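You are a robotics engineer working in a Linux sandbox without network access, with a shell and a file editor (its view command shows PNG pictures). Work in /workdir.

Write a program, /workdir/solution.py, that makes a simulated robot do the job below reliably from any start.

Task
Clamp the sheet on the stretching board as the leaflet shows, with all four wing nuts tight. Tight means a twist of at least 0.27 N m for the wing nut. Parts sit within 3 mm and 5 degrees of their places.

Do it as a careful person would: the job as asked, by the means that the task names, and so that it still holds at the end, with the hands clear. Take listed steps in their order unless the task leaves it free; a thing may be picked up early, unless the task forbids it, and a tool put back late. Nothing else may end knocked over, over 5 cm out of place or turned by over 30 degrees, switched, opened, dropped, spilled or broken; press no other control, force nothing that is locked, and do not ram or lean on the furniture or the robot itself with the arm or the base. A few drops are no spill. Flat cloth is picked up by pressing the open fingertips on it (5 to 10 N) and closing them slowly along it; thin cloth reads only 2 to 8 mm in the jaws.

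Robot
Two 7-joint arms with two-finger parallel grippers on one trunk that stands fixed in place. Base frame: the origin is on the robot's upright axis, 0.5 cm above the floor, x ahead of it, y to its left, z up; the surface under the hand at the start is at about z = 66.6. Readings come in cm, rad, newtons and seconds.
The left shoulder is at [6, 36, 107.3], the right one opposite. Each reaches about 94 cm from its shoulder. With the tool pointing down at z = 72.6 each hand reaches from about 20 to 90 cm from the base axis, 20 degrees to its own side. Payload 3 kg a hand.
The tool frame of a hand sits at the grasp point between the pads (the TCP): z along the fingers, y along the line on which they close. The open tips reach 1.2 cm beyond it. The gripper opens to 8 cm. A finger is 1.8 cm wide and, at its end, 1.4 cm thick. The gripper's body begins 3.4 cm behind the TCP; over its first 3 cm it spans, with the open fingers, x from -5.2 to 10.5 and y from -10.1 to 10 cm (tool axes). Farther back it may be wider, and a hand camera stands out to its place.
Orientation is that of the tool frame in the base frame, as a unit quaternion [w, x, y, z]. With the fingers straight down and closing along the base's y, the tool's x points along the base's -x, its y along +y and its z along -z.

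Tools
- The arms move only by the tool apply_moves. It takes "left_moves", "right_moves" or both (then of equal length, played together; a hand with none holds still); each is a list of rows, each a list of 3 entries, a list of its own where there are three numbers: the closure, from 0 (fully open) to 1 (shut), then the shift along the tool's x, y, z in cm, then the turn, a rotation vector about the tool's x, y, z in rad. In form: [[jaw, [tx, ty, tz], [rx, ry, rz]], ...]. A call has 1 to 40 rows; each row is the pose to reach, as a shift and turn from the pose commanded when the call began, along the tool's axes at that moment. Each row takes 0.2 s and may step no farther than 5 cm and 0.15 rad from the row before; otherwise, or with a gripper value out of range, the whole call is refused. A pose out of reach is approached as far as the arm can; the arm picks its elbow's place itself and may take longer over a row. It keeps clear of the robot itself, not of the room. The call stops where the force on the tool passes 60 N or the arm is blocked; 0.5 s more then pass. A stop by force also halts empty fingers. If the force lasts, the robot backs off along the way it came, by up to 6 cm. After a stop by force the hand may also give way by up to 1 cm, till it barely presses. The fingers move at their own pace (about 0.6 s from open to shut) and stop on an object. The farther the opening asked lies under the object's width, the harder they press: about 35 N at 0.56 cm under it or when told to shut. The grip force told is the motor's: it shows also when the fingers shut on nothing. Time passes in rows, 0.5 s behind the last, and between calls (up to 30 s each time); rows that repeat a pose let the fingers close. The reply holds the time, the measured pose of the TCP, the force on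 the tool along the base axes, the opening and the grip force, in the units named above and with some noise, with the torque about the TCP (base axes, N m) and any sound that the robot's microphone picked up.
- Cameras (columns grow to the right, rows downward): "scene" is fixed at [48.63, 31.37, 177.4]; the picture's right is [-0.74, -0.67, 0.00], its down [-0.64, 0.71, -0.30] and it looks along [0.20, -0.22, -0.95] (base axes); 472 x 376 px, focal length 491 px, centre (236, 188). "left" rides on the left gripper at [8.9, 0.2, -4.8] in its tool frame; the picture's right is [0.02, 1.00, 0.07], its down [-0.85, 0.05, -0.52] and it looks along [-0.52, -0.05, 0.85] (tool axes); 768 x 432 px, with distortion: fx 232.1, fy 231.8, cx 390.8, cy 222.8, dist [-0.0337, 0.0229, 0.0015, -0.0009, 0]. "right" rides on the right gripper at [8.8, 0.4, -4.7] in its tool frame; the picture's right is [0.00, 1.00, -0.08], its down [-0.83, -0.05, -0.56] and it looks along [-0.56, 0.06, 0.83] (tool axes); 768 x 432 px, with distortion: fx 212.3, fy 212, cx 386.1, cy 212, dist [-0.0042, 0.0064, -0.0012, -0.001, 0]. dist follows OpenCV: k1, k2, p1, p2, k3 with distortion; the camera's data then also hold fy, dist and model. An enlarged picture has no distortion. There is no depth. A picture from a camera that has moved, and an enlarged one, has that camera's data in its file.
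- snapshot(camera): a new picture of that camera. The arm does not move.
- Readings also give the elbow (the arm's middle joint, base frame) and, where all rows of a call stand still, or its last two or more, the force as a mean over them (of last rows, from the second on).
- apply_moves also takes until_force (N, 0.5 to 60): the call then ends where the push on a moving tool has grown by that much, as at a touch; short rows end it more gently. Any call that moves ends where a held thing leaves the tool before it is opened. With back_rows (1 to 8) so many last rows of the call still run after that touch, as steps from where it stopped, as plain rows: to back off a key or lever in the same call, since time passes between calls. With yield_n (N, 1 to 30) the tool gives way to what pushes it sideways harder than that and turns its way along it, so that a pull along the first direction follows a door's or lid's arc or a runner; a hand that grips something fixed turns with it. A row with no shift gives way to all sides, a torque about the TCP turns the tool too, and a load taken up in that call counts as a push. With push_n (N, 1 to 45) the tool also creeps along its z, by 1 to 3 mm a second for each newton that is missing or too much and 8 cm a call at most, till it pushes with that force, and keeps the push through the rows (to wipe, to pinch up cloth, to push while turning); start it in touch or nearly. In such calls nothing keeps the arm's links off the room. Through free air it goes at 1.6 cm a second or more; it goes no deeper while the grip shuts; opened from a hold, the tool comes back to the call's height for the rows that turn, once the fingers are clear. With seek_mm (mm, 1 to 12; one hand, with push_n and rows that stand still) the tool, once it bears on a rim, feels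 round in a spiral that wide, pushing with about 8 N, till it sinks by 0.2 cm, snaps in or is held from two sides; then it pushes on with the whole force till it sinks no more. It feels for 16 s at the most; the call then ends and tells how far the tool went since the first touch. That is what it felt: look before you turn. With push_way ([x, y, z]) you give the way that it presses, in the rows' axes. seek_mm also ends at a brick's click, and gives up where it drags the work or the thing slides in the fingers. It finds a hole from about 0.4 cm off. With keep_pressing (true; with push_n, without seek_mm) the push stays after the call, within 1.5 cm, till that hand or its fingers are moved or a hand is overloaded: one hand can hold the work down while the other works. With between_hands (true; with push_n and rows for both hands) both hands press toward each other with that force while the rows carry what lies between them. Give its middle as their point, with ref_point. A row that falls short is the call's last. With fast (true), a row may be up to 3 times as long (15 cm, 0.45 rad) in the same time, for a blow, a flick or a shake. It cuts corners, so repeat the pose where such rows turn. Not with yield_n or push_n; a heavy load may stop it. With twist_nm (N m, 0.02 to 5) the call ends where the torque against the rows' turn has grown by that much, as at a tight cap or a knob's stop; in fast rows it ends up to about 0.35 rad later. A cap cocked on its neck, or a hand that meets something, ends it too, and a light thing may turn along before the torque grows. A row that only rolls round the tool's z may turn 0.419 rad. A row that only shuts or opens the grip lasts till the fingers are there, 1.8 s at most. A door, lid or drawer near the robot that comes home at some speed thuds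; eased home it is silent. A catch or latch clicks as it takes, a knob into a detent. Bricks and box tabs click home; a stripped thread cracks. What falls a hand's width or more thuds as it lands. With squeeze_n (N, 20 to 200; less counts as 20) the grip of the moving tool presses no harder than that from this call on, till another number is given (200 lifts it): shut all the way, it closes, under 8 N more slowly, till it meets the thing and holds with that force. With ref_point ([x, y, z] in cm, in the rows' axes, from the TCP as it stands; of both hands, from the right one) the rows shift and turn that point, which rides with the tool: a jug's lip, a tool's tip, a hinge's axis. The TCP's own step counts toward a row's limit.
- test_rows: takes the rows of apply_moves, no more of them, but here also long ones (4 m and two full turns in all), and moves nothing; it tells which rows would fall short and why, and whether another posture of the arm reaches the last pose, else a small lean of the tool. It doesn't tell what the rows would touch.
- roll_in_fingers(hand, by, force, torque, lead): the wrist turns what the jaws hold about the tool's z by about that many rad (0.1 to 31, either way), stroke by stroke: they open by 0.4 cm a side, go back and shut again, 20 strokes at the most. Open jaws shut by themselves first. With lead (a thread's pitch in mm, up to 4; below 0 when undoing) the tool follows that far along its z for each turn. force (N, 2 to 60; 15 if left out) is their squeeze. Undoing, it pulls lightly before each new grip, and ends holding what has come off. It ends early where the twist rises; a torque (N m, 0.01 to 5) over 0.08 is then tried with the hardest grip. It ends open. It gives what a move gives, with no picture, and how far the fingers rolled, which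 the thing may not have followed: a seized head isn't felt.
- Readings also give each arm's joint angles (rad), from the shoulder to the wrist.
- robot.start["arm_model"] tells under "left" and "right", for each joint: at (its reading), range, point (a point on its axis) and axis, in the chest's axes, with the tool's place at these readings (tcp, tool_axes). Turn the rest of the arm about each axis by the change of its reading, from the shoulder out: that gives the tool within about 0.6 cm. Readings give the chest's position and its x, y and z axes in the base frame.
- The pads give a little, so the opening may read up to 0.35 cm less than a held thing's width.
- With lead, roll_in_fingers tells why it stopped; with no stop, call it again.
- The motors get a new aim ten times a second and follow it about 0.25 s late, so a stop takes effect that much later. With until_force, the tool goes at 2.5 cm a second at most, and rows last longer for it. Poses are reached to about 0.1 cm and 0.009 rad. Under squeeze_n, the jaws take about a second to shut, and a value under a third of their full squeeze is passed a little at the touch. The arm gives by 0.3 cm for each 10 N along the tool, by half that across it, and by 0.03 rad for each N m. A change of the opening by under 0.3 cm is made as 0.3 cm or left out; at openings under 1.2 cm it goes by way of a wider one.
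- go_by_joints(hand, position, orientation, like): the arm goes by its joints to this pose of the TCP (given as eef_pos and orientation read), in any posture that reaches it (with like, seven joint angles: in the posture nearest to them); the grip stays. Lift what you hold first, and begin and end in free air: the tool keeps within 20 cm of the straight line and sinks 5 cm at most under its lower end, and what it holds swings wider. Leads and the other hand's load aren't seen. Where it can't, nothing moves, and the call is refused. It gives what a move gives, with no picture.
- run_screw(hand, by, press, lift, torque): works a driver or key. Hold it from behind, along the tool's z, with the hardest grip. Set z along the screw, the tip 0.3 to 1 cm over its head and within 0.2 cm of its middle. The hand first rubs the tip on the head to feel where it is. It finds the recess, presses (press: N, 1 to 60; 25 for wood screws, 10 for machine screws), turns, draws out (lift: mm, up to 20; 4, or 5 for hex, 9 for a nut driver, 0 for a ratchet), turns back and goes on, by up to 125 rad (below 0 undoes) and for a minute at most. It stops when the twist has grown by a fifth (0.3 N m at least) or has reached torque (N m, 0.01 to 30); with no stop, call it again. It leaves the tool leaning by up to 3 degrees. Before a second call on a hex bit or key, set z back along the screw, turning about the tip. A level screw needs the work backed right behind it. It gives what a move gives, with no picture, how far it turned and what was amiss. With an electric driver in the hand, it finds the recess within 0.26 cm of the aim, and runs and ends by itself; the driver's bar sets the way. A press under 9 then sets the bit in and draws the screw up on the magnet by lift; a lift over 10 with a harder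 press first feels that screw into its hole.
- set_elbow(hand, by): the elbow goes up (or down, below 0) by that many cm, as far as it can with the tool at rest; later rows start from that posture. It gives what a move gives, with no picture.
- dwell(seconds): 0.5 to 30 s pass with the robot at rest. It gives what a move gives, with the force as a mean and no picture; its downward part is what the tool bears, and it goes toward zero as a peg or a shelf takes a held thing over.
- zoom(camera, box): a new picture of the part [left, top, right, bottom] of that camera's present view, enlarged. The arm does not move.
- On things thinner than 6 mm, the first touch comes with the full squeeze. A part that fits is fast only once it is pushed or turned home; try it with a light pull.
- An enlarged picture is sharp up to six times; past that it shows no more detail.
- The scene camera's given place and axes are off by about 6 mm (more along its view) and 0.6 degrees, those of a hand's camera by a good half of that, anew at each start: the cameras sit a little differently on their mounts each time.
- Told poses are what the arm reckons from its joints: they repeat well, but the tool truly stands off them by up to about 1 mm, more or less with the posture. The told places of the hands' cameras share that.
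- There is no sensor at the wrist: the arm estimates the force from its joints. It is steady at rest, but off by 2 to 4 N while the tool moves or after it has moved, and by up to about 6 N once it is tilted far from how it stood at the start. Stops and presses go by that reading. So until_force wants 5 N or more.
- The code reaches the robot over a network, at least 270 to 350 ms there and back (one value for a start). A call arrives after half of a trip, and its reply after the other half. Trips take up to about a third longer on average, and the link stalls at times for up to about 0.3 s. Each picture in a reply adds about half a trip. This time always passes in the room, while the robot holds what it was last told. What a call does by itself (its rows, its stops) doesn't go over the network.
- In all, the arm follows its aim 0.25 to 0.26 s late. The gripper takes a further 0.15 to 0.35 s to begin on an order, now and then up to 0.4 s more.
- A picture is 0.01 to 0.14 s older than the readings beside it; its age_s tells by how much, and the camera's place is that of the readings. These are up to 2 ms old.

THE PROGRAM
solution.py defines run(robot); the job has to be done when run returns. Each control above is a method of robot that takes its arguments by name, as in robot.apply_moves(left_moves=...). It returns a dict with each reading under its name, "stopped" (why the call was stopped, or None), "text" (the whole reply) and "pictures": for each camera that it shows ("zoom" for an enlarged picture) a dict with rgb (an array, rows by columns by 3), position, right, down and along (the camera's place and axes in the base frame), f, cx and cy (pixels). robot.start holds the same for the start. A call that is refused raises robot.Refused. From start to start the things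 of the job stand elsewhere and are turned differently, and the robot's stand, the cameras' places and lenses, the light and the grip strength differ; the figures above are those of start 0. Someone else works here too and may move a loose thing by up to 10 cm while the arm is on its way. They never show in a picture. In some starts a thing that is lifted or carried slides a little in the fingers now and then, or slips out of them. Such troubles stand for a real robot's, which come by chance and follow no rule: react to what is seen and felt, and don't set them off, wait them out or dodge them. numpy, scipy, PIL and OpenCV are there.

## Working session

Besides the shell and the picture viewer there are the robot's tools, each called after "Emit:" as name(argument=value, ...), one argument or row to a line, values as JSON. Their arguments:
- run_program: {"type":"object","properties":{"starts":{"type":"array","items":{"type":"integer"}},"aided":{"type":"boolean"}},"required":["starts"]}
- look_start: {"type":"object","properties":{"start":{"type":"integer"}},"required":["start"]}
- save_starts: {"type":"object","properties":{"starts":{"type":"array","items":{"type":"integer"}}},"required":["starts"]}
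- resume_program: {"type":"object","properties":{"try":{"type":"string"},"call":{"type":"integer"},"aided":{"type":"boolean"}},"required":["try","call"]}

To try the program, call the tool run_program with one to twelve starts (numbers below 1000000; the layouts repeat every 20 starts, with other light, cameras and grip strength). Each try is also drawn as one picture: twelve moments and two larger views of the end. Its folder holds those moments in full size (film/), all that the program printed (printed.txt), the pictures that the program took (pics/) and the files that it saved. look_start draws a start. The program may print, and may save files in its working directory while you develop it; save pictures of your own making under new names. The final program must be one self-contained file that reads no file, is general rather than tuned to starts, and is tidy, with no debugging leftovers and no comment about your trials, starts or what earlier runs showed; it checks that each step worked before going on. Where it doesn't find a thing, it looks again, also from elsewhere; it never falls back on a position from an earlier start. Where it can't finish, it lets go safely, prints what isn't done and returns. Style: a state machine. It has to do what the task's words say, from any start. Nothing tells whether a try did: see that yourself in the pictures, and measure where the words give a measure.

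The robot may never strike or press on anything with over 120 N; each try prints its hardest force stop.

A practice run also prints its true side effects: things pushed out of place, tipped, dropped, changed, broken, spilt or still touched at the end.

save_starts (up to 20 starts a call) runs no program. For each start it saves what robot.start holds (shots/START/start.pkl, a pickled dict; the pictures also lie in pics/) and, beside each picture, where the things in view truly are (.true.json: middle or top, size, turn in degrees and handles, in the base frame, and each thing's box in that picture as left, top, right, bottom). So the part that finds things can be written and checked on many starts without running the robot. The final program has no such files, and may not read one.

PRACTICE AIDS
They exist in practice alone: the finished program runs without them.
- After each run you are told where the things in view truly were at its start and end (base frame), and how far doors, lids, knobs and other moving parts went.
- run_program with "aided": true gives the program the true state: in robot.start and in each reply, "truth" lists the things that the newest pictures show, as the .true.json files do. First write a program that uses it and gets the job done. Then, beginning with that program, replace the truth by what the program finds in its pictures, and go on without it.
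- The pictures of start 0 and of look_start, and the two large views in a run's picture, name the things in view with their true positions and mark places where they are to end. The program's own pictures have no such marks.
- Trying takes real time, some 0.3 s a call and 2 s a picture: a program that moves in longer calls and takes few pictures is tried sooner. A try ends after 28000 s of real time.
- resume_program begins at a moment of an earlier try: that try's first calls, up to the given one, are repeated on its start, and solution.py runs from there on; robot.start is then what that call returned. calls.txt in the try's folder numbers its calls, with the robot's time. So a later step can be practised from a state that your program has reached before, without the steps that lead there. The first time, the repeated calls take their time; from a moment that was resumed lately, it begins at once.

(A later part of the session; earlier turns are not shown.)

```bash
cd /workdir && wc -l src/*.py && cat src/c_rig.py src/d_site.py
```

```text
   270 src/a_core.py
    99 src/b_sheet.py
   247 src/c_rig.py
   206 src/d_site.py
   302 src/e_find.py
   150 src/f_move.py
   248 src/g_plan.py
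   566 src/h_job.py
  2088 total


# ------------------------------------------------------------------ the robot


class Trouble(Exception):
    """A step didn't work out; the state machine looks again and retries."""


def shoulder(hand):
    return np.array([6.0, 36.0 * SIDE[hand], 107.3])


def reach_left(hand, place, axes=FINGERS_DOWN):
    """By how many cm the arm could stretch farther than it must for this pose."""
    back = shoulder(hand) - (place - WRIST * axes[:, 2])
    along = back @ axes[:, 2]
    return 71.9 - np.hypot(along, np.sqrt(max(back @ back - along ** 2, 0.0)) - 8.8)


def lean_and_yaw(hand, place, axes):
    """The tool's lean from upright, its yaw unwrapped into the wrist's range, and the turn left there."""
    tip = np.cross(-UP, axes[:, 2])
    lean = unit(tip) * np.arctan2(norm(tip), -axes[2, 2])
    middle = bearing(place - shoulder(hand)) - SIDE[hand] * np.pi / 4
    off = wrap(bearing(-(turn(-lean) @ axes)[:, 0]) - middle)
    return lean, middle + off, 2.86 - abs(off)


def between(hand, start, end, step=3.5):
    """The poses on a straight way, at most `step` cm apart, turning the way round that the wrist allows."""
    (lean0, yaw0, _), (lean1, yaw1, _) = lean_and_yaw(hand, *start), lean_and_yaw(hand, *end)
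    count = int(max(norm(end[0] - start[0]) / step, np.hypot(norm(lean1 - lean0), yaw1 - yaw0) / 0.115)) + 1
    return [(start[0] + s * (end[0] - start[0]), turn(lean0 + s * (lean1 - lean0)) @ tool_axes(yaw0 + s * (yaw1 - yaw0)))
            for s in np.arange(1, count + 1) / count]


def wrist_out(hand, place, axes):
    """The level way from the shoulder to the wrist; the arm is cramped where it is short."""
    return flat(place - WRIST * axes[:, 2] - shoulder(hand))


def elbow_stays_in(hand, place, axes):
    """A tool that leans outward can swing the elbow out after it, against a wall beside the robot."""
    line = unit(place - WRIST * axes[:, 2] - shoulder(hand))
    swing = min(30.0, 7.0 * np.sqrt(max(reach_left(hand, place, axes), 0.0)))
    leaning, upright = (SIDE[hand] * (12.5 * line + swing * unit(up - line * (up @ line)))[1] for up in (-axes[:, 2], UP))
    return leaning < max(6.5, upright + 1.0)


def can_reach(hand, place, axes, spare=1.0):
    return (reach_left(hand, place, axes) > spare and lean_and_yaw(hand, place, axes)[2] > 0
            and norm(wrist_out(hand, place, axes)) > 22 and elbow_stays_in(hand, place, axes))


def within_reach(hand, place, axes):
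    """The place, moved toward or away from the shoulder as far as the arm needs it."""
    out = wrist_out(hand, place, axes)
    place = place + unit(out) * max(29.0 - norm(out), 0.0)
    for _ in range(6):
        place = place - unit(out) * max(3.0 - reach_left(hand, place, axes), 0.0)
    return place


def closure(opening):
    return float(np.clip(1 - opening / 8, 0, 1))


def finger_parts(width):
    """The fingers and the underside of the gripper in tool axes, a little too large."""
    parts = [box([-1.6, 1.6], [-10, 10], [-3.2, -8])]
    for side in (1, -1):
        face = width / 2 - 0.05
        parts.append(box([-1, 1], [side * face, side * (face + 1.55)], [-0.7, TIP]))
        parts.append(np.vstack([box([-1, 1], [side * (face + 0.7), side * (face + 1.8)], [-0.5]),
                                box([-1.2, 1.2], [side * (face + 1.2), side * (face + 3.0)], [-3.4])]))
    return parts


class Rig:
    """The two arms and their cameras, commanded in base coordinates."""

    def __init__(self, robot):
        self.robot = robot
        self.now = dict(robot.start)
        self.jaw = {hand: closure(self.width(hand)) for hand in HANDS}
        self.fix = {camera: np.zeros(6) for camera in HANDS + ("scene",)}
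        self.mounts = {hand: [] for hand in HANDS}
        self.lens = {}

    def call(self, control, **arguments):
        try:
            reply = getattr(self.robot, control)(**arguments)
        except self.robot.Refused as refusal:
            raise Trouble(f"{control} was refused: {refusal}") from refusal
        self.now.update(reply)
        return reply

    def pose(self, hand):
        w, x, y, z = self.now[hand + "_orientation"]
        return np.array(self.now[hand + "_eef_pos"], float), Rotation.from_quat([x, y, z, w]).as_matrix()

    def width(self, hand):
        return float(self.now[hand + "_gripper_width"])

    def height(self, hand):
        return float(self.now[hand + "_eef_pos"][2])

    def twist(self, hand):
        return float(self.now[hand + "_moment"][2])

    def play(self, rows_by_hand, **options):
        """Play (jaw, shift, turn) rows; gives why they were stopped, or None."""
        for hand, rows in rows_by_hand.items():
            self.jaw[hand] = rows[-1][0]
            options[hand + "_moves"] = [[float(jaw), list(map(float, shift)), list(map(float, spin))]
                                        for jaw, shift, spin in rows]
        return self.call("apply_moves", **options)["stopped"]

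    def follow(self, hand, poses, hold=0, opening=None, **options):
        """Go through (place, axes) poses, one a row; gives why that was stopped, or None."""
        jaw = self.jaw[hand] if opening is None else closure(opening)
        poses = poses + poses[-1:] * hold
        while poses:
            start, start_axes = self.pose(hand)
            rows = [(jaw, start_axes.T @ (place - start), turn_vector(start_axes.T @ axes)) for place, axes in poses[:40]]
            rows = list(itertools.takewhile(lambda row: norm(row[2]) < 3.0, rows))
            stopped = self.play({hand: rows}, **options)
            if stopped:
                return stopped
            poses = poses[len(rows):]
            if poses:
                poses = between(hand, self.pose(hand), poses[0]) + poses[1:]
        return None

    def move(self, hand, place, axes=None, step=3.5, **how):
        start = self.pose(hand)
        return self.follow(hand, between(hand, start, (place, start[1] if axes is None else axes), step), **how)

    def go(self, hand, place, axes=None, within=0.6, **how):
        """Move through free air, and check the arrival."""
        axes = self.pose(hand)[1] if axes is None else axes
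        for _ in range(3):
            stopped = self.move(hand, place, axes, **how)
            if stopped:
                raise Trouble(stopped)
            here, here_axes = self.pose(hand)
            miss = max(norm(here - place), 8 * norm(turn_vector(here_axes.T @ axes)))
            if miss < within:
                return
        if miss > max(within, 0.4):
            raise Trouble(f"the {hand} hand fell short by {miss:.1f} cm")

    def would_reach(self, hand, place, axes):
        """Ask the robot whether the arm gets to this pose from where it is."""
        start, start_axes = self.pose(hand)
        rows = [[self.jaw[hand], (start_axes.T @ (p - start)).tolist(), turn_vector(start_axes.T @ a).tolist()]
                for p, a in between(hand, (start, start_axes), (place, axes))[::-4][::-1]]
        return f"{hand} hand would fall short" not in self.call("test_rows", **{hand + "_moves": rows})

    def straighten(self, hand):
        """Raise an elbow that has sunk to one side and unwind the arm, while the tool stays in its place."""
        place, axes = self.pose(hand)
        if abs((self.now[hand + "_elbow"] - shoulder(hand)) @ np.cross(UP, unit(wrist_out(hand, place, axes)))) > 7:
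            self.call("set_elbow", hand=hand, by=30.0)
        joints = self.now[hand + "_joint angles"]
        if abs(joints[2]) > 1.4 or abs(joints[4]) > 1.8:
            self.call("go_by_joints", hand=hand, position=place.tolist(), orientation=list(self.now[hand + "_orientation"]),
                      like=list(self.robot.start[hand + "_joint angles"]))

    def yaw(self, hand):
        return lean_and_yaw(hand, *self.pose(hand))[1]

    def spin(self, hand, angle, step=0.4, **options):
        """Roll the tool about its own axis, clockwise seen from above; gives why that was stopped, or None."""
        count = int(abs(angle) / step) + 1
        return self.play({hand: [(self.jaw[hand], STILL, UP * angle * (i + 1) / count) for i in range(count)]}, **options)

    def touch_down(self, hand, lowest, force=6.0, step=0.2, expected=np.inf):
        """Sink straight down to the height `lowest`, or till something is met; gives the height reached.

        A touch above the expected height is tried again, as the force reading jumps at times.
        """
        for _ in range(4):
            before = self.height(hand)
            stopped = self.move(hand, at_height(self.pose(hand)[0], lowest), step=step, until_force=force)
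            if not stopped or self.height(hand) < expected or before - self.height(hand) < 0.05:
                break
        return self.height(hand)

    def press(self, hand, force, shifts, **options):
        """Press straight down with that force while going through the shifts."""
        axes = self.pose(hand)[1]
        self.play({hand: [(self.jaw[hand], shift @ axes, STILL) for shift in shifts]},
                  push_n=force, push_way=(-UP @ axes).tolist(), **options)

    def rise(self, hand, by, step=1.5):
        self.go(hand, self.pose(hand)[0] + by * UP, step=step, within=2.0)

    def set_jaws(self, hand, opening, **options):
        self.play({hand: [(closure(opening), STILL, STILL)] * 2}, **options)
        return self.width(hand)

    def mount(self, hand):
        """The camera's corrected place and axes in the tool frame."""
        place = np.mean([m[0] for m in self.mounts[hand]], axis=0)
        axes = Rotation.from_matrix(np.mean([m[1] for m in self.mounts[hand]], axis=0)).as_matrix()
        return place + axes @ self.fix[hand][:3], axes @ turn(self.fix[hand][3:])

    def tool_in(self, hand, view):
        """The tool's pose when the view was taken; the camera's data are finer than the readings."""
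        place, axes = self.mount(hand)
        tool = view.axes @ axes.T
        return view.place - tool @ place, tool

    def picture(self, camera, around=None):
        """A new view; a hand camera's is enlarged to the points `around`, if given."""
        if around is None:
            view = View(self.call("snapshot", camera=camera)["pictures"][camera], self.fix[camera])
            self.lens[camera] = view
        else:
            reply = self.call("zoom", camera=camera, box=self._frame(camera, around))
            view = View(reply["pictures"]["zoom"], self.fix[camera])
        if camera in HANDS:
            place, axes = self.pose(camera)
            if len(self.mounts[camera]) < 8:
                self.mounts[camera].append((axes.T @ (view.told_place - place), axes.T @ view.told_axes))
            view.mask_out(placed(finger_parts(self.width(camera)), place, axes))
        return view

    def _frame(self, hand, points):
        (place, axes), (eye, eye_axes), lens = self.pose(hand), self.mount(hand), self.lens[hand]
        local = ((points - place) @ axes - eye) @ eye_axes
        pixels = lens.centre + lens.focal * local[:, :2] / np.maximum(local[:, 2:], 0.5)
        low = np.clip(pixels.min(axis=0), 0, lens.size - 40)
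        high = np.clip(pixels.max(axis=0), low + 40, lens.size)
        return [int(v) for v in (*low, *high)]

    def downward_pitch(self, hand):
        """The tool's pitch at which the camera looks nearly straight down."""
        along = self.mount(hand)[1][:, 2]
        return np.arctan2(-along[0], along[2]) - 0.25

    def view_place(self, hand, target, axes, distance, rise=0.08):
        """Where the TCP is when the camera sees the target from that distance, a little above its middle."""
        eye, eye_axes = self.mount(hand)
        return target - axes @ (eye + distance * eye_axes @ unit([0, -rise, 1]))


# ------------------------------------------------------------------ the kit, and what is known of the workplace

WING = [(0.49, 0.2), (1.02, 0.45), (1.52, 0.95), (1.63, 1.15), (1.57, 1.55), (1.37, 1.73), (1.02, 1.73), (0.83, 1.6),
        (0.41, 0.74)]  # its profile: distance from the nut's axis, height over the nut's base
PINS = [(-4.85, 5.4, 0), (3.95, 5.4, 0)]  # the pegs in a tray
CORNERS = [(1, 1), (1, -1), (-1, -1), (-1, 1)]
SEATS = [("short", 0, 1), ("short", 2, 3), ("long", 1, 2), ("long", 3, 0)]  # a bar's kind and its two studs

Part = namedtuple("Part", "kind place axes")  # place: the middle of the underside; x along a bar or the wings
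Block = namedtuple("Block", "middle axes half")


class Kit:
    """The shapes of the parts; sizes in plan and heights each have their own scale."""

    def __init__(self, wide, high):
        self.wide, self.high = wide, high
        self.scale = np.array([wide, wide, high])
        self.board = self.scale * [26.4, 19.91, 1.75]
        self.studs = self.scale * [11.43, 8.15, 2.33]
        self.tray = self.scale * [28.13, 18.18, 1.146]
        self.tray_floor = 0.516 * high
        self.size = {"short": self.scale * [18.71, 2.42, 1.4], "long": self.scale * [25.28, 2.42, 1.4],
                     "nut": self.scale * [3.26, 1.3, 1.74]}
        self.bar_width, self.bar_height = self.size["long"][1:]
        self.span = self.size["nut"][0]
        self.lap = {"short": 0.0, "long": self.bar_height / 2}  # how far a bar's thin ends lie over its underside
        self.shapes = {"short": self._bar("short"), "long": self._bar("long"), "nut": self._nut()}

    def _bar(self, kind):
        length, width, height = self.size[kind]
        across, lap = [-width / 2, width / 2], [self.lap[kind], self.lap[kind] + height / 2]
        laps = [box([end * (length / 2 - width - 0.2), end * length / 2], across, lap) for end in (1, -1)]
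        return [box([width - length / 2, length / 2 - width], across, [0, height])] + laps

    def _nut(self):
        wings = [np.array([(side * out, y, z) for out, z in WING for y in (-0.125, 0.125)]) for side in (1, -1)]
        return [piece * self.scale for piece in [np.vstack([ring(0.652, 0, 16), ring(0.55, 0.87, 16)])] + wings]

    def shape(self, part):
        return placed(self.shapes[part.kind], part.place, part.axes)

    def middle(self, part):
        return part.place + part.axes[:, 2] * self.size[part.kind][2] / 2

    def block(self, part):
        return Block(self.middle(part), part.axes, self.size[part.kind] / 2)

    def stud(self, top):
        radius = 0.26 * self.wide
        return [top + np.vstack([ring(radius, -1.9), ring(radius, -0.11), ring(0.71 * radius, 0)])]


def relative(part, place, axes):
    """The part as seen from a tool at that pose."""
    return Part(part.kind, (part.place - place) @ axes, axes.T @ part.axes)


def absolute(held, place, axes):
    return Part(held.kind, place + axes @ held.place, axes @ held.axes)


def slab(x, size, z):
    """The upright block of that size which stands at x = (x, y, yaw) on the level z."""
    return Block(at_height(x, z + size[2] / 2), turn(UP * x[2]), np.asarray(size) / 2)


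def corners(block):
    return block.middle + box(*[(-h, h) for h in block.half]) @ block.axes.T


def balls(points, radius):
    return np.column_stack([points, np.full(len(points), radius)])


def finger_balls(width):
    """Balls (x, y, z, radius) in tool axes that stand for the fingers when clearances are judged."""
    tip = box(np.linspace(-0.9, 0.9, 5), width / 2 + np.linspace(0, 1.4, 4), [TIP, 0.4])
    shank = [(x, width / 2 + y, z) for x in (-1, 0, 1) for y, z in ((1.6, -0.5), (2.0, -1.4), (2.5, -2.4))]
    finger = np.vstack([tip, shank])
    return balls(np.vstack([finger, finger * [1, -1, 1]]), 0.0)


BODY_BALLS = np.vstack([
    balls(box([-1.5, 0, 1.5], np.linspace(-9.9, 9.9, 15), [-3.6]), 0.5),  # the gripper's underside
    balls(box([-2.5, 2.5], [-10, 10], [-6]), 0.5),
    balls(box([-4.9], [-2, 0, 2], [-4.8, -7]), 0.5),  # the box on its back
    balls([(x, y, z) for x, z in ((10.3, -3.9), (11.8, -5.6), (8.8, -4.9)) for y in (-2, -0.7, 0.7, 2)], 0.5),  # camera
    balls(box([0], [0], [-14, -21, -28]), 6.0)])  # wrist


def clearance(blocks, shape, poses):
    """For each pose of the tool, the least distance between the balls of the shape and the blocks."""
    points = np.array([place + shape[:, :3] @ axes.T for place, axes in poses])
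    gaps = [((np.abs((points - b.middle) @ b.axes) - b.half).max(axis=2) - shape[:, 3]).min(axis=1) for b in blocks]
    return np.min(gaps + [np.full(len(poses), 20.0)], axis=0)


class Site:
    """Where everything was last seen."""

    def __init__(self, sheet):
        self.sheet = sheet
        self.kit = Kit(self.wide(), self.wide())
        self.trays = []  # (x, y, yaw)
        self.room = 45.0  # from the board's middle to the table's front edge
        self.screens = {}  # the leaflet and any wall, as blocks
        self.loose = []  # parts that are still to be fitted
        self.seated = set()  # seats that hold their bar
        self.capped = set()  # studs that have a nut on them
        self.tight = set()  # studs whose nut is tight

    def wide(self):
        return float(np.sum(self.sheet[4:]) / SHEET.sum())

    @property
    def middle(self):
        return self.sheet[:3]

    @property
    def table(self):
        return self.sheet[2] - self.kit.board[2]

    @property
    def bar_top(self):
        return self.sheet[2] + self.kit.bar_height

    @property
    def ahead(self):
        """The yaw of that axis of the board which points away from the robot."""
        return wrap(self.sheet[3], np.pi / 2)

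    def stud(self, index):
        return self.middle + turn(UP * self.sheet[3]) @ (self.kit.studs * [*CORNERS[index], 1])

    def is_on_stud(self, nut, index):
        return norm(flat(nut.place - self.stud(index))) < 0.9 and nut.axes[2, 2] > 0.95

    def bar_in(self, seat):
        a, b = self.stud(seat[1]), self.stud(seat[2])
        return Part(seat[0], at_height((a + b) / 2, self.sheet[2]), turn(UP * bearing(b - a)))

    def holes_off(self, bar, seat):
        """How far each of the bar's holes is from where it belongs in that seat."""
        wanted = self.bar_in(seat)
        half = flat(self.stud(seat[2]) - wanted.place)
        return [bar.place - wanted.place + end * (norm(half) * bar.axes[:, 0] - half) for end in (-1, 1)]

    def is_threaded(self, bar, seat):
        """Whether both studs of the seat stand through the bar's holes."""
        return bar is not None and all(norm(flat(off)) < 0.7 and abs(off[2]) < 1.15 * self.kit.high
                                       for off in self.holes_off(bar, seat))

    def is_covered(self, index):
        """Whether a loose bar lies at that stud."""
        blocks = [self.kit.block(part) for part in self.loose if part.kind != "nut"]
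        return clearance(blocks, balls([STILL], 1.0), [(self.stud(index) - UP, np.eye(3))])[0] < 0

    def bars(self):
        return [part for part in self.loose if part.kind != "nut"] + [self.bar_in(seat) for seat in self.seated]

    def nuts(self):
        return [part for part in self.loose if part.kind == "nut"]

    def floors(self):
        trays = [slab(x, [*self.kit.tray[:2], self.kit.tray_floor], self.table) for x in self.trays]
        return [slab(self.sheet[[0, 1, 3]], self.kit.board, self.table)] + trays

    def on_table(self, point):
        ahead, aside, _ = (point - self.middle) @ turn(UP * self.ahead)
        return -max(self.room + 2, 24) < ahead < 50 and abs(aside) < 66

    def leaflet_face(self):
        """The printed part of the leaflet, whose drawings must not be taken for parts."""
        leaflet = self.screens.get("leaflet")
        if leaflet is None:
            return []
        return [corners(Block(leaflet.middle + 2.5 * leaflet.axes[:, 2], leaflet.axes, leaflet.half * [0, 1, 1]))]

    def level(self, point):
        """The height of the table, tray or board at that point."""
        tops = [b.middle[2] + b.half[2] for b in self.floors() if np.all(np.abs(flat(point - b.middle) @ b.axes) < b.half)]
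        return max(tops + [self.table])

    def blocks(self, without=None, above=0.0):
        """What a hand has to keep clear of, leaving out one part and whatever is lower than `above`."""
        kit = self.kit
        found = self.floors() + list(self.screens.values())
        for i in range(4):
            size = [kit.span, kit.span, 3.2 * kit.high] if i in self.capped else [0.6, 0.6, kit.studs[2]]
            found.append(slab(at_height(self.stud(i), 0), size, self.sheet[2]))
        for x, axis, side in itertools.product(self.trays, (0, 1), (1, -1)):
            tray = slab(x, kit.tray, self.table)
            half = np.where(np.arange(3) == axis, 0.25 * kit.wide, tray.half)
            found.append(Block(tray.middle + side * tray.axes @ (tray.half - half), tray.axes, half))
        for x, pin in itertools.product(self.trays, PINS):
            outward = np.sign((x - self.middle) @ heading(x[2] + np.pi / 2))
            spot = x + turn(UP * x[2]) @ (kit.scale * pin * [1, outward, 0])
            found.append(slab(spot, [0.6, 0.6, kit.tray[2]], self.table))
        found += [kit.block(part) for part in self.bars() + self.nuts() if part is not without]
        return [block for block in found if corners(block)[:, 2].max() > above]

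    def replace(self, old, new):
        self.loose = [part for part in self.loose + [new] if part is not old and part is not None]
```

```bash
cd /workdir && cat src/f_move.py src/g_plan.py
```

```text
# ------------------------------------------------------------------ getting about, and looking


def nearer_hand(point):
    return max(HANDS, key=lambda hand: reach_left(hand, point) - 100 * (not can_reach(hand, point, FINGERS_DOWN, -50)))


class Mover:
    """Takes one hand at a time through free air, clear of everything known, while the other stands aside."""

    def __init__(self, rig, site):
        self.rig, self.site = rig, site
        self.parked = set()

    def clearance(self, poses, opening=8.0, held=None, **which):
        shape = [finger_balls(opening), BODY_BALLS]
        if held is not None:
            length, width, _ = self.site.kit.size[held.kind] / 2
            shape.append(balls(held.place + box(np.linspace(-length, length, 25), [-width, 0, width], [0]) @ held.axes.T, 0.2))
        return clearance(self.site.blocks(**which), np.vstack(shape), poses)

    def off_walls(self, hand, place, axes, gap):
        """The place, moved inward as far as the hand needs to keep that gap to the walls."""
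        walls = [block for name, block in self.site.screens.items() if name != "leaflet"]
        for _ in range(3):
            place = place - [0, SIDE[hand] * max(gap - clearance(walls, BODY_BALLS, [(place, axes)])[0], 0.0), 0]
        return place

    def park(self, hand):
        if hand not in self.parked:
            side = SIDE[hand]
            place = np.array([50, side * max(44, side * self.site.middle[1] + 40), self.site.table + 27])
            self.fly(hand, self.off_walls(hand, place, FINGERS_DOWN, 8.0), FINGERS_DOWN, within=4.0)
            self.rig.straighten(hand)
            self.parked.add(hand)

    def travel(self, hand, place, axes, **how):
        self.park(OTHER[hand])
        self.fly(hand, place, axes, **how)

    def fly(self, hand, place, axes, held=None, within=0.6, hold=0, opening=None):
        """Go up, across and down to the pose, by the lowest way that is clear."""
        self.parked.discard(hand)
        start, start_axes = self.rig.pose(hand)
        step = 3.5 if held is None else 2.5
        best, best_gap = None, -np.inf
        for lift, share in itertools.product((0, 2.5, 5, 9, 15), (None, 0.0, 1.0, 0.5)):
            first, last = (at_height(p, max(start[2], place[2]) + lift) for p in (start, place))
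            stops = [(first, start_axes), (last, axes)]
            if share is not None:
                pivot = first + share * (last - first) - heading(self.site.ahead) * (8 if share == 0.5 else 0)
                stops[1:1] = [(pivot, start_axes), (pivot, axes)]
            way = [pose for a, b in zip(stops, stops[1:]) for pose in between(hand, a, b, step)]
            gap = min(self.clearance(way, max(self.rig.width(hand), opening or 0), held).min(),
                      min(1.0 + reach_left(hand, *pose) if elbow_stays_in(hand, *pose) else 0.3 for pose in way))
            if gap > best_gap + 0.1:
                best, best_gap = between(hand, (start, start_axes), stops[0], 2.0) + way[:1] + way, gap
            if gap > 0.9:
                break
        stopped = self.rig.follow(hand, best + between(hand, best[-1], (place, axes), 2.0), hold, opening)
        if stopped:
            raise Trouble(stopped)
        here, here_axes = self.rig.pose(hand)
        if max(norm(here - place), 8 * norm(turn_vector(here_axes.T @ axes))) > within:
            self.rig.go(hand, place, axes, within, hold=hold)

    def look_from(self, hand, place, axes, around=None, opening=8.0):
        place = self.off_walls(hand, within_reach(hand, place, axes), axes, 2.0)
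        self.travel(hand, place, axes, within=6.0, hold=2, opening=opening)
        return self.rig.picture(hand, around)

    def look_at_sheet(self, hand, axes, distance, margin=2.0, shift=STILL):
        around = sheet_shape(self.site.sheet + [0, 0, 0, 0, margin, margin])[0]
        return self.look_from(hand, self.rig.view_place(hand, self.site.middle + shift, axes, distance), axes, around)

    def look_twice(self, hand, around, distance, yaw=None):
        """Two close views of the points, the second from a little to the side of the first."""
        target, (eye, _) = around.mean(axis=0), self.rig.mount(hand)
        yaw = bearing(target - shoulder(hand)) if yaw is None else yaw
        best, best_cost = None, np.inf
        for farther, swing, rise, aside in itertools.product((1, 1.3, 1.7), (0, 0.6, -0.6), (0.1, -0.1), (0, 4, -4)):
            axes = tool_axes(yaw + swing, -0.05)
            middle = self.rig.view_place(hand, target, axes, distance * farther, rise)
            poses = [(within_reach(hand, middle + axes[:, 1] * (aside + s), axes), axes) for s in (-4.5, 4.5)]
            sights = [(target - place) @ axes - eye for place, _ in poses]
            hidden = any(-sight[0] > 0.95 * sight[2] or not can_reach(hand, *pose) for sight, pose in zip(sights, poses))
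            cost = max(1.2 - self.clearance(poses).min(), 0.0) + hidden
            if cost < best_cost:
                best, best_cost = poses, cost
            if cost == 0:
                break
        best.sort(key=lambda pose: norm(pose[0] - self.rig.pose(hand)[0]))
        return [self.look_from(hand, *pose, around) for pose in best]

    def survey_views(self, hand, shift):
        """Wide views of that hand's half of the table; `shift` moves all of them."""
        site, side = self.site, SIDE[hand]
        toward = [unit(flat(x - site.middle)) for x in site.trays if side * (x[1] - site.middle[1]) > 0]
        yaw = bearing(toward[0]) - side * np.pi / 2 if toward else site.ahead
        axes = tool_axes(yaw, self.rig.downward_pitch(hand))
        centre = at_height(site.middle, site.table + 35) + shift - axes @ self.rig.mount(hand)[0]
        return [self.look_from(hand, centre + turn(UP * yaw) @ [ahead, side * out, 0], axes, opening=0.0)
                for ahead, out in ((-14, 38), (-4, 34), (-14, 18), (-4, 12))]

    def measure_stud(self, hand, index, yaw=None):
        site = self.site
        guess = site.stud(index)
        if site.is_covered(index):
            return guess
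        bare = site.kit.studs[2] - sum(index in seat[1:] for seat in site.seated) * site.kit.bar_height / 2
        for distance in (10.5, 13.0):
            views = self.look_twice(hand, guess + box([-1.4, 1.4], [-1.4, 1.4], [-1.6, 0.6]), distance, yaw)
            top, support = fit_outline(views, site.kit.stud, guess, [0.3] * 3, (0.35, 0.25, 0.15, 0.06, 0.03),
                                       wanted=lambda points: points[:, 2] > guess[2] - min(bare - 0.15, 1.5))
            if min(support) > 0.55 and norm(top - guess) < 0.7:
                return top
        raise Trouble("a stud isn't where the sheet says it is")

    def measure_nut(self, hand, point):
        """The nut near the point; None if two pairs of views show none."""
        for half, distance, swing in ((3.5, 14.0, 0.0), (5.0, 17.0, 0.5)):
            yaw = bearing(point - shoulder(hand)) + swing * SIDE[hand]
            views = self.look_twice(hand, point + box([-half, half], [-half, half], [0]), distance, yaw)
            nut = fit_nut(views, self.site.kit, point)
            if nut is not None:
                return nut
        return None

    def track_board(self, hand, unsure=None):
        """See where the board is now, leaving out the side of the seat `unsure`; gives the view that showed it."""
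        site, reaches = self.site, (1.5, 0.8, 0.35, 0.2, 0.12)
        for swing in (0.0, 0.5, -0.5):
            view = self.look_at_sheet(hand, tool_axes(site.ahead + swing, self.rig.downward_pitch(hand)), 27, 10.0)
            fits = [(*fit_board(view, site, site.sheet[[0, 1, 3]], these, unsure), view) for these in (reaches[2:], reaches)]
            if max(fit[1] for fit in fits) < 0.8:
                view = self.rig.picture(hand)
                fits.append((*fit_board(view, site, search_board(view, site), reaches, unsure), view))
            x, support, view = max(fits, key=lambda fit: fit[1] + 0.06 * (fit is fits[0]))
            if support > 0.55:
                site.sheet[[0, 1, 3]] = x
                return view
        raise Trouble("the board isn't where it was")

    def see_seat(self, hand, seat):
        """The bar at that seat's studs; None if there is none."""
        views = [self.track_board(hand, seat)]
        axes, shift = self.rig.pose(hand)[1], turn(UP * self.site.ahead) @ [-7, 7 * SIDE[hand], 0]
        return bar_on_studs(views + [self.look_at_sheet(hand, axes, 27, 10.0, shift)], self.site, seat)


# ------------------------------------------------------------------ choosing grips

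Grasp = namedtuple("Grasp", "hand place axes opening cost")
PITCHES = (-0.38, 0.8)  # how far the hand can pitch either way with its fingertips on a surface
SAFE_LEAN = 0.63  # a nut that is let go leaning less than this settles on its base


def end_for_end(bar):
    return Part(bar.kind, bar.place, bar.axes @ turn(UP * np.pi))


def tool_for(held, place, axes):
    """The tool's pose that puts the held part at this pose."""
    tool = axes @ held.axes.T
    return place - tool @ held.place, tool


def is_upright(nut):
    return nut.axes[2, 2] > 0.97


def standing_pitch(held):
    """The tool's pitch at which a nut held across its wings has them upward."""
    return float(np.arctan2(held.axes[0, 2], -held.axes[2, 2]))


def lean_left(held):
    """How far that nut still leans when the hand has pitched as far as it can."""
    return abs(standing_pitch(held) - np.clip(standing_pitch(held), *PITCHES))


def resting_pitches(held):
    """The tool's pitches at which the held nut may be put down, each with its cost."""
    if abs(held.axes[1, 0]) < 0.85:
        return [(0.0, 0.0)]
    wish = standing_pitch(held)
    stands = [(3 * abs(pitch - wish), pitch) for pitch in np.clip(wish, *PITCHES) * np.array([1, 0.9, 0.8])
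              if abs(pitch - wish) < SAFE_LEAN]
    return stands + [(3.0, np.clip(wish - np.sign(wish) * np.pi / 2, *PITCHES)), (5.0, 0.0)]


def grip_over(points, aim, axes, level):
    """The TCP that has the aim between the pads, the jaws centred on the points and the tips not under the level."""
    across = (points - aim) @ axes[:, 1]
    depth = max(0.45, TIP + (0.9 * abs(axes[2, 0]) + level - aim[2]) / -axes[2, 2])
    return aim + axes[:, 1] * (across.max() + across.min()) / 2 - axes[:, 2] * depth, np.ptp(across)


def pressing_on(spot, axes):
    """The TCP at which the shut fingertips, flat or with their lower edge, rest on the spot."""
    return spot - axes @ [-0.9 * np.sign(round(axes[2, 0], 2)), 0, TIP]


def forearm_balls(hand, place, axes):
    wrist = place - WRIST * axes[:, 2]
    return balls(np.linspace(wrist, 0.6 * shoulder(hand) + 0.4 * wrist + 20 * UP, 10), 7.0)


class Planner:
    """Chooses how parts are taken and put down; grips like those that failed before cost more."""

    def __init__(self, mover):
        self.mover, self.site = mover, mover.site
        self.failed = []

    def failures_near(self, point, within=2.5):
        return [grasp for grasp in self.failed if norm(flat(grasp.place - point)) < within]

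    def give_up_on(self, part):
        self.failed.append(Grasp(None, part.place, np.eye(3), 0.0, 0.0))

    def _rank(self, grasps, part, level):
        """The reachable grasps whose fingers and body are clear, the best first."""
        ranked = []
        for opening in {grasp.opening for grasp in grasps}:
            group = [g for g in grasps if g.opening == opening and can_reach(g.hand, g.place, g.axes, 0.0)]
            if not group:
                continue
            gaps = self.mover.clearance([(g.place, g.axes) for g in group], opening, without=part, above=level + 0.1)
            for grasp, gap in zip(group, gaps):
                repeats = sum(norm(old.axes - grasp.axes) < 0.3 for old in self.failures_near(grasp.place))
                stretch = max(1.5 - reach_left(*grasp[:3]), 0.0)
                if gap > 0.08:
                    ranked.append(grasp._replace(cost=grasp.cost + max(0.5 - gap, 0.0) + 0.7 * repeats + 0.5 * stretch))
        return sorted(ranked, key=lambda grasp: grasp.cost)

    def _first_reached(self, options, alone=True):
        """The first of the (hand, place, axes, ...) options that the robot says it gets to."""
        for option in options[:4] + options[4::len(options) // 12 + 1]:
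            if alone:
                self.mover.park(OTHER[option[0]])
            if self.mover.rig.would_reach(*option[:3]):
                return option
        return None

    def _first_clear(self, options, opening, gap, alone=True, **which):
        """The pose of the cheapest (hand, place, axes, cost) option that keeps the gap and can be reached."""
        gaps = self.mover.clearance([option[1:3] for option in options], opening, **which) if options else []
        best = self._first_reached(sorted((o for o, found in zip(options, gaps) if found > gap), key=lambda o: o[3]), alone)
        return best and best[1:3]

    def bar_grasp(self, bar, hand, from_ends, pitches=(0.0,)):
        """A grip across the bar, one of `from_ends` cm from the end that is under the camera."""
        kit, grasps = self.site.kit, []
        lying = bar if bar.axes[2, 2] < 0.998 else Part(bar.kind, bar.place, turn(UP * bearing(bar.axes[:, 0])))
        over_rim = kit.tray[2] - kit.tray_floor + 0.2
        for way, from_end, pitch, tips, slack in itertools.product(
                (lying, end_for_end(lying)), from_ends, pitches, (0.25, over_rim), (1.2, 0.6)):
            axes = way.axes @ tool_axes(0.0, pitch)
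            height = tips + TIP * np.cos(pitch) + 0.9 * abs(np.sin(pitch))
            place = way.place + way.axes @ [from_end - kit.size[bar.kind][0] / 2, 0, height]
            askew = abs(wrap(bearing(way.axes[:, 0]) - bearing(place - shoulder(hand))))
            cost = 0.1 * abs(from_end - from_ends[0]) + abs(pitch) + tips + 0.2 * askew - 0.3 * slack
            grasps.append(Grasp(hand, place, axes, kit.bar_width + slack, cost))
        return self._first_reached(self._rank(grasps, bar, bar.place[2] + 0.15))

    def seating(self, seat, hand):
        """The seat's studs, first the one to be under the camera, and where the bar may be held for that."""
        kit, options = self.site.kit, []
        for studs in (seat[1:], seat[:0:-1]):
            near, far = (self.site.stud(i) for i in studs)
            along, axes = unit(far - near), tool_axes(bearing(far - near))
            poses = {d: (near + along * (d - kit.bar_width / 2) - UP * 0.8, axes) for d in (8.0, 6.5, 5.0)}
            clear = self.mover.clearance(list(poses.values()), above=near[2] + 3) > 0.3
            from_ends = [d for (d, pose), free in zip(poses.items(), clear) if free and can_reach(hand, *pose)]
            if from_ends:
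                options.append((abs(wrap(bearing(along) - bearing(near - shoulder(hand)) + 0.3 * SIDE[hand])), studs, from_ends))
        return min(options)[1:] if options else None

    def _nut_grips(self, nut, level):
        """(place, axes, opening, cost) of grips across the wing tips, and of pinches of the hub from any side."""
        kit = self.site.kit
        points, upright = np.vstack(kit.shape(nut)), is_upright(nut)
        wings = bearing(nut.axes[:, 0])
        for side, pitch, skew in itertools.product((1, -1), (-0.36, -0.27, -0.18, 0.0, 0.3, 0.6, 0.75), (0.0, 0.15, -0.15)):
            axes = tool_axes(wings + side * np.pi / 2 + skew, pitch)
            aim = nut.place + nut.axes[:, 2] * kit.high * 1.22 + axes[:, 0] * np.clip(1.7 * pitch, -0.48, 0.35)
            place, width = grip_over(points, aim, axes, level)
            local = (points - place) @ axes
            depth = max(local[way * local[:, 1] > width / 2 - 0.1, 2].min() for way in (1, -1))
            lean = lean_left(relative(nut, place, axes))
            cost = (lean if lean < SAFE_LEAN else 1.35) + 2 * abs(skew) + (2.0 if upright else 0.9) * abs(pitch)
            if depth < TIP - 0.1 and abs(nut.axes[2, 0]) < 0.38:
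                yield place, axes, width, cost + 2 * max(depth - 0.95, 0.0)
        hub = nut.place + nut.axes[:, 2] * kit.high * 0.5
        for skew, pitch, aside, raised in itertools.product(
                np.arange(16) * np.pi / 8, (0.0, -0.3, 0.3, 0.6, 0.78), (0.0, 0.6, -0.6), (0.0, 0.8 * kit.high)):
            axes = tool_axes(wings + skew, pitch)
            place, width = grip_over(points, hub + axes[:, 0] * aside, axes, level + raised)
            may_wedge = abs(axes[:, 1] @ nut.axes[:, 2]) > 0.8 and aside == 0  # a finger between the wings
            if (hub - place) @ axes[:, 2] < TIP + 0.25:
                cost = 2.3 + 0.6 * abs(np.sin(2 * skew)) + abs(pitch) + 0.5 * abs(aside) + 0.6 * raised + 1.5 * may_wedge
                yield place, axes, width, cost

    def nut_grasp(self, nut, wanted_hand):
        """A grip from which the nut can be stood up or put on; failing that, one that gets it onto the sheet."""
        floor, lowest = self.site.level(self.site.kit.middle(nut)), np.vstack(self.site.kit.shape(nut))[:, 2].min()
        level, grasps = floor if abs(lowest - floor) < 0.35 else lowest, []
        wanted_hand = wanted_hand if is_upright(nut) else nearer_hand(nut.place)
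        for (place, axes, width, cost), slack, hand in itertools.product(self._nut_grips(nut, level), (1.3, 0.6), HANDS):
            cost += 0.1 * abs(wrap(bearing(-axes[:, 0]) - bearing(place - shoulder(hand)))) - 0.2 * slack
            if hand == wanted_hand or abs(place[1] - self.site.middle[1]) < 15:
                grasps.append(Grasp(hand, place, axes, round(width + slack, 1), cost + 0.6 * (hand != wanted_hand)))
        return self._first_reached(self._rank(grasps, nut, level + 0.15))

    def nut_drag(self, nut, hand):
        """Where to press on a nut that no grip suits, and the shift that brings it nearer and into the open."""
        kit = self.site.kit
        hub = nut.place + nut.axes[:, 2] * 0.5 * kit.high
        blocks = self.site.blocks(without=nut, above=hub[2] - 0.3)

        def worth(shift):
            gaps = clearance(blocks, balls([STILL], 0.0), [(kit.middle(nut) + s * shift, np.eye(3)) for s in (0.3, 0.6, 1)])
            return min(gaps.min(), 1.5) + 0.5 * min(gaps[-1], 3.5) + 0.2 * min(reach_left(hand, hub + shift), 3.0)
        shift = max((4.5 * heading(a) for a in np.arange(24) * np.pi / 12), key=worth)
        spot = hub + 0.55 * kit.wide * UP - 0.08 * shift
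        options = [(hand, pressing_on(spot, axes), axes, pitch + 0.1 * abs(wrap(yaw - bearing(spot - shoulder(hand)))))
                   for yaw in np.arange(24) * np.pi / 12 for pitch in (0.0, 0.3, 0.55, 0.8) for axes in [tool_axes(yaw, pitch)]]
        best = self._first_clear([o for o in options if can_reach(*o[:3], 0.3)], 0.0, -0.25, above=hub[2], without=nut)
        if best is None:
            raise Trouble("there is no way to get at a wing nut")
        return (*best, shift)

    def put_down(self, hand, held, next_hand):
        """The tool's pose that rests the held part on the board: a nut standing if it can be, else with its axis level."""
        site, options = self.site, []
        spots, level = box([0, -3, 3, -6, 6], [0, -2.7, 2.7], [0]) * site.kit.wide, site.sheet[2]
        if held.kind == "nut":
            turns = [(cost, tool_axes(yaw, pitch)) for cost, pitch in resting_pitches(held) for yaw in np.arange(24) * np.pi / 12]
        else:
            turns = [(0.0, tool_for(held, STILL, turn(UP * (site.sheet[3] + half)))[1]) for half in (0, np.pi)]
            spots, level = spots[:3], level + site.kit.bar_height * (held.kind == "long")
        for (cost, axes), spot in itertools.product(turns, spots):
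            part = absolute(held, STILL, axes)
            middle = site.middle + turn(UP * site.sheet[3]) @ spot
            place = at_height(middle - site.kit.middle(part), level - np.vstack(site.kit.shape(part))[:, 2].min())
            outward = bearing(place - shoulder(hand))
            if part.axes[2, 2] < 0.5:
                cost += 0.4 * abs(wrap(bearing(-part.axes[:, 2]) - outward - 0.4 * SIDE[hand]))
            cost += 0.1 * abs(wrap(bearing(-axes[:, 0]) - outward)) + 0.05 * norm(spot)
            cost += 0.5 * max(3.5 - reach_left(next_hand, middle + UP), 0.0)
            cost += sum(max(7.0 - norm(flat(other.place - middle)), 0.0) for other in site.loose)
            if can_reach(hand, place, axes):
                options.append((hand, place, axes, cost))
        best = self._first_clear(options, site.kit.span + 1.5, 0.1, above=level + 0.3)
        if best is None:
            raise Trouble("there is no room on the board to put a part down")
        return best

    def _holds(self, hand, busy):
        """(hand, place, axes, cost) of presses on a bar, the cheaper the clearer of the other arm's work at `busy`."""
        site = self.site
        other = np.vstack([balls(busy + box([0], [0], [4, 8, 12, 16]), 12.0), forearm_balls(OTHER[hand], busy, FINGERS_DOWN)])
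        for seat, share, swing, pitch in itertools.product(
                SEATS, (0.22, 0.36, 0.5, 0.64, 0.78), (0, 0.4, -0.4, 0.8, -0.8), (0.0, -0.15, -0.3)):
            a, b = (site.stud(i) for i in seat[1:])
            spot = at_height(a + share * (b - a), site.bar_top)
            axes = tool_axes(bearing(busy - spot) + swing, pitch)
            place = pressing_on(spot, axes)
            if norm(flat(busy - spot)) > 16 and can_reach(hand, place, axes):
                own = np.vstack([balls(place + BODY_BALLS[:, :3] @ axes.T, BODY_BALLS[:, 3]), forearm_balls(hand, place, axes)])
                gap = (np.linalg.norm(own[:, None, :3] - other[:, :3], axis=2) - own[:, 3:] - other[:, 3]).min()
                yield hand, place, axes, max(9.0 - gap, 0.0) - 2 * pitch - 0.1 * norm(busy - spot)

    def hold_spot(self, hand, busy):
        best = self._first_clear(list(self._holds(hand, busy)), 0.0, 0.6, alone=False, above=self.site.bar_top + 0.3)
        if best is None:
            raise Trouble("the other hand finds no place to hold the board")
        return best

    def hand_for(self, stud):
        """The hand that turns that stud's nut: it has to reach it, and leave the other one room to hold the board."""
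        top = self.site.stud(stud)
        able = [hand for hand in HANDS if can_reach(hand, top, tool_axes(bearing(top - shoulder(hand))), 0.5)]
        return min(able, key=lambda hand: min((hold[3] for hold in self._holds(OTHER[hand], top)), default=20.0),
                   default=nearer_hand(top))

    def stroke_start(self, hand, place):
        """The yaw from which the hand has most room for half a turn clockwise at this place."""
        easiest = bearing(place - shoulder(hand)) - 0.3 * SIDE[hand] + np.pi / 2

        def cost(yaw):
            poses = [(place, tool_axes(yaw - a)) for a in np.linspace(-0.2, np.pi + 0.2, 16)]
            cramped = max(1.5 - self.mover.clearance(poses, above=place[2] + 3).min(), 0.0)
            return 5 * (min(lean_and_yaw(hand, *pose)[2] for pose in poses) < 0) + cramped + 0.2 * abs(yaw - easiest)
        return min(easiest + np.arange(-1.2, 1.21, 0.15), key=cost)
```

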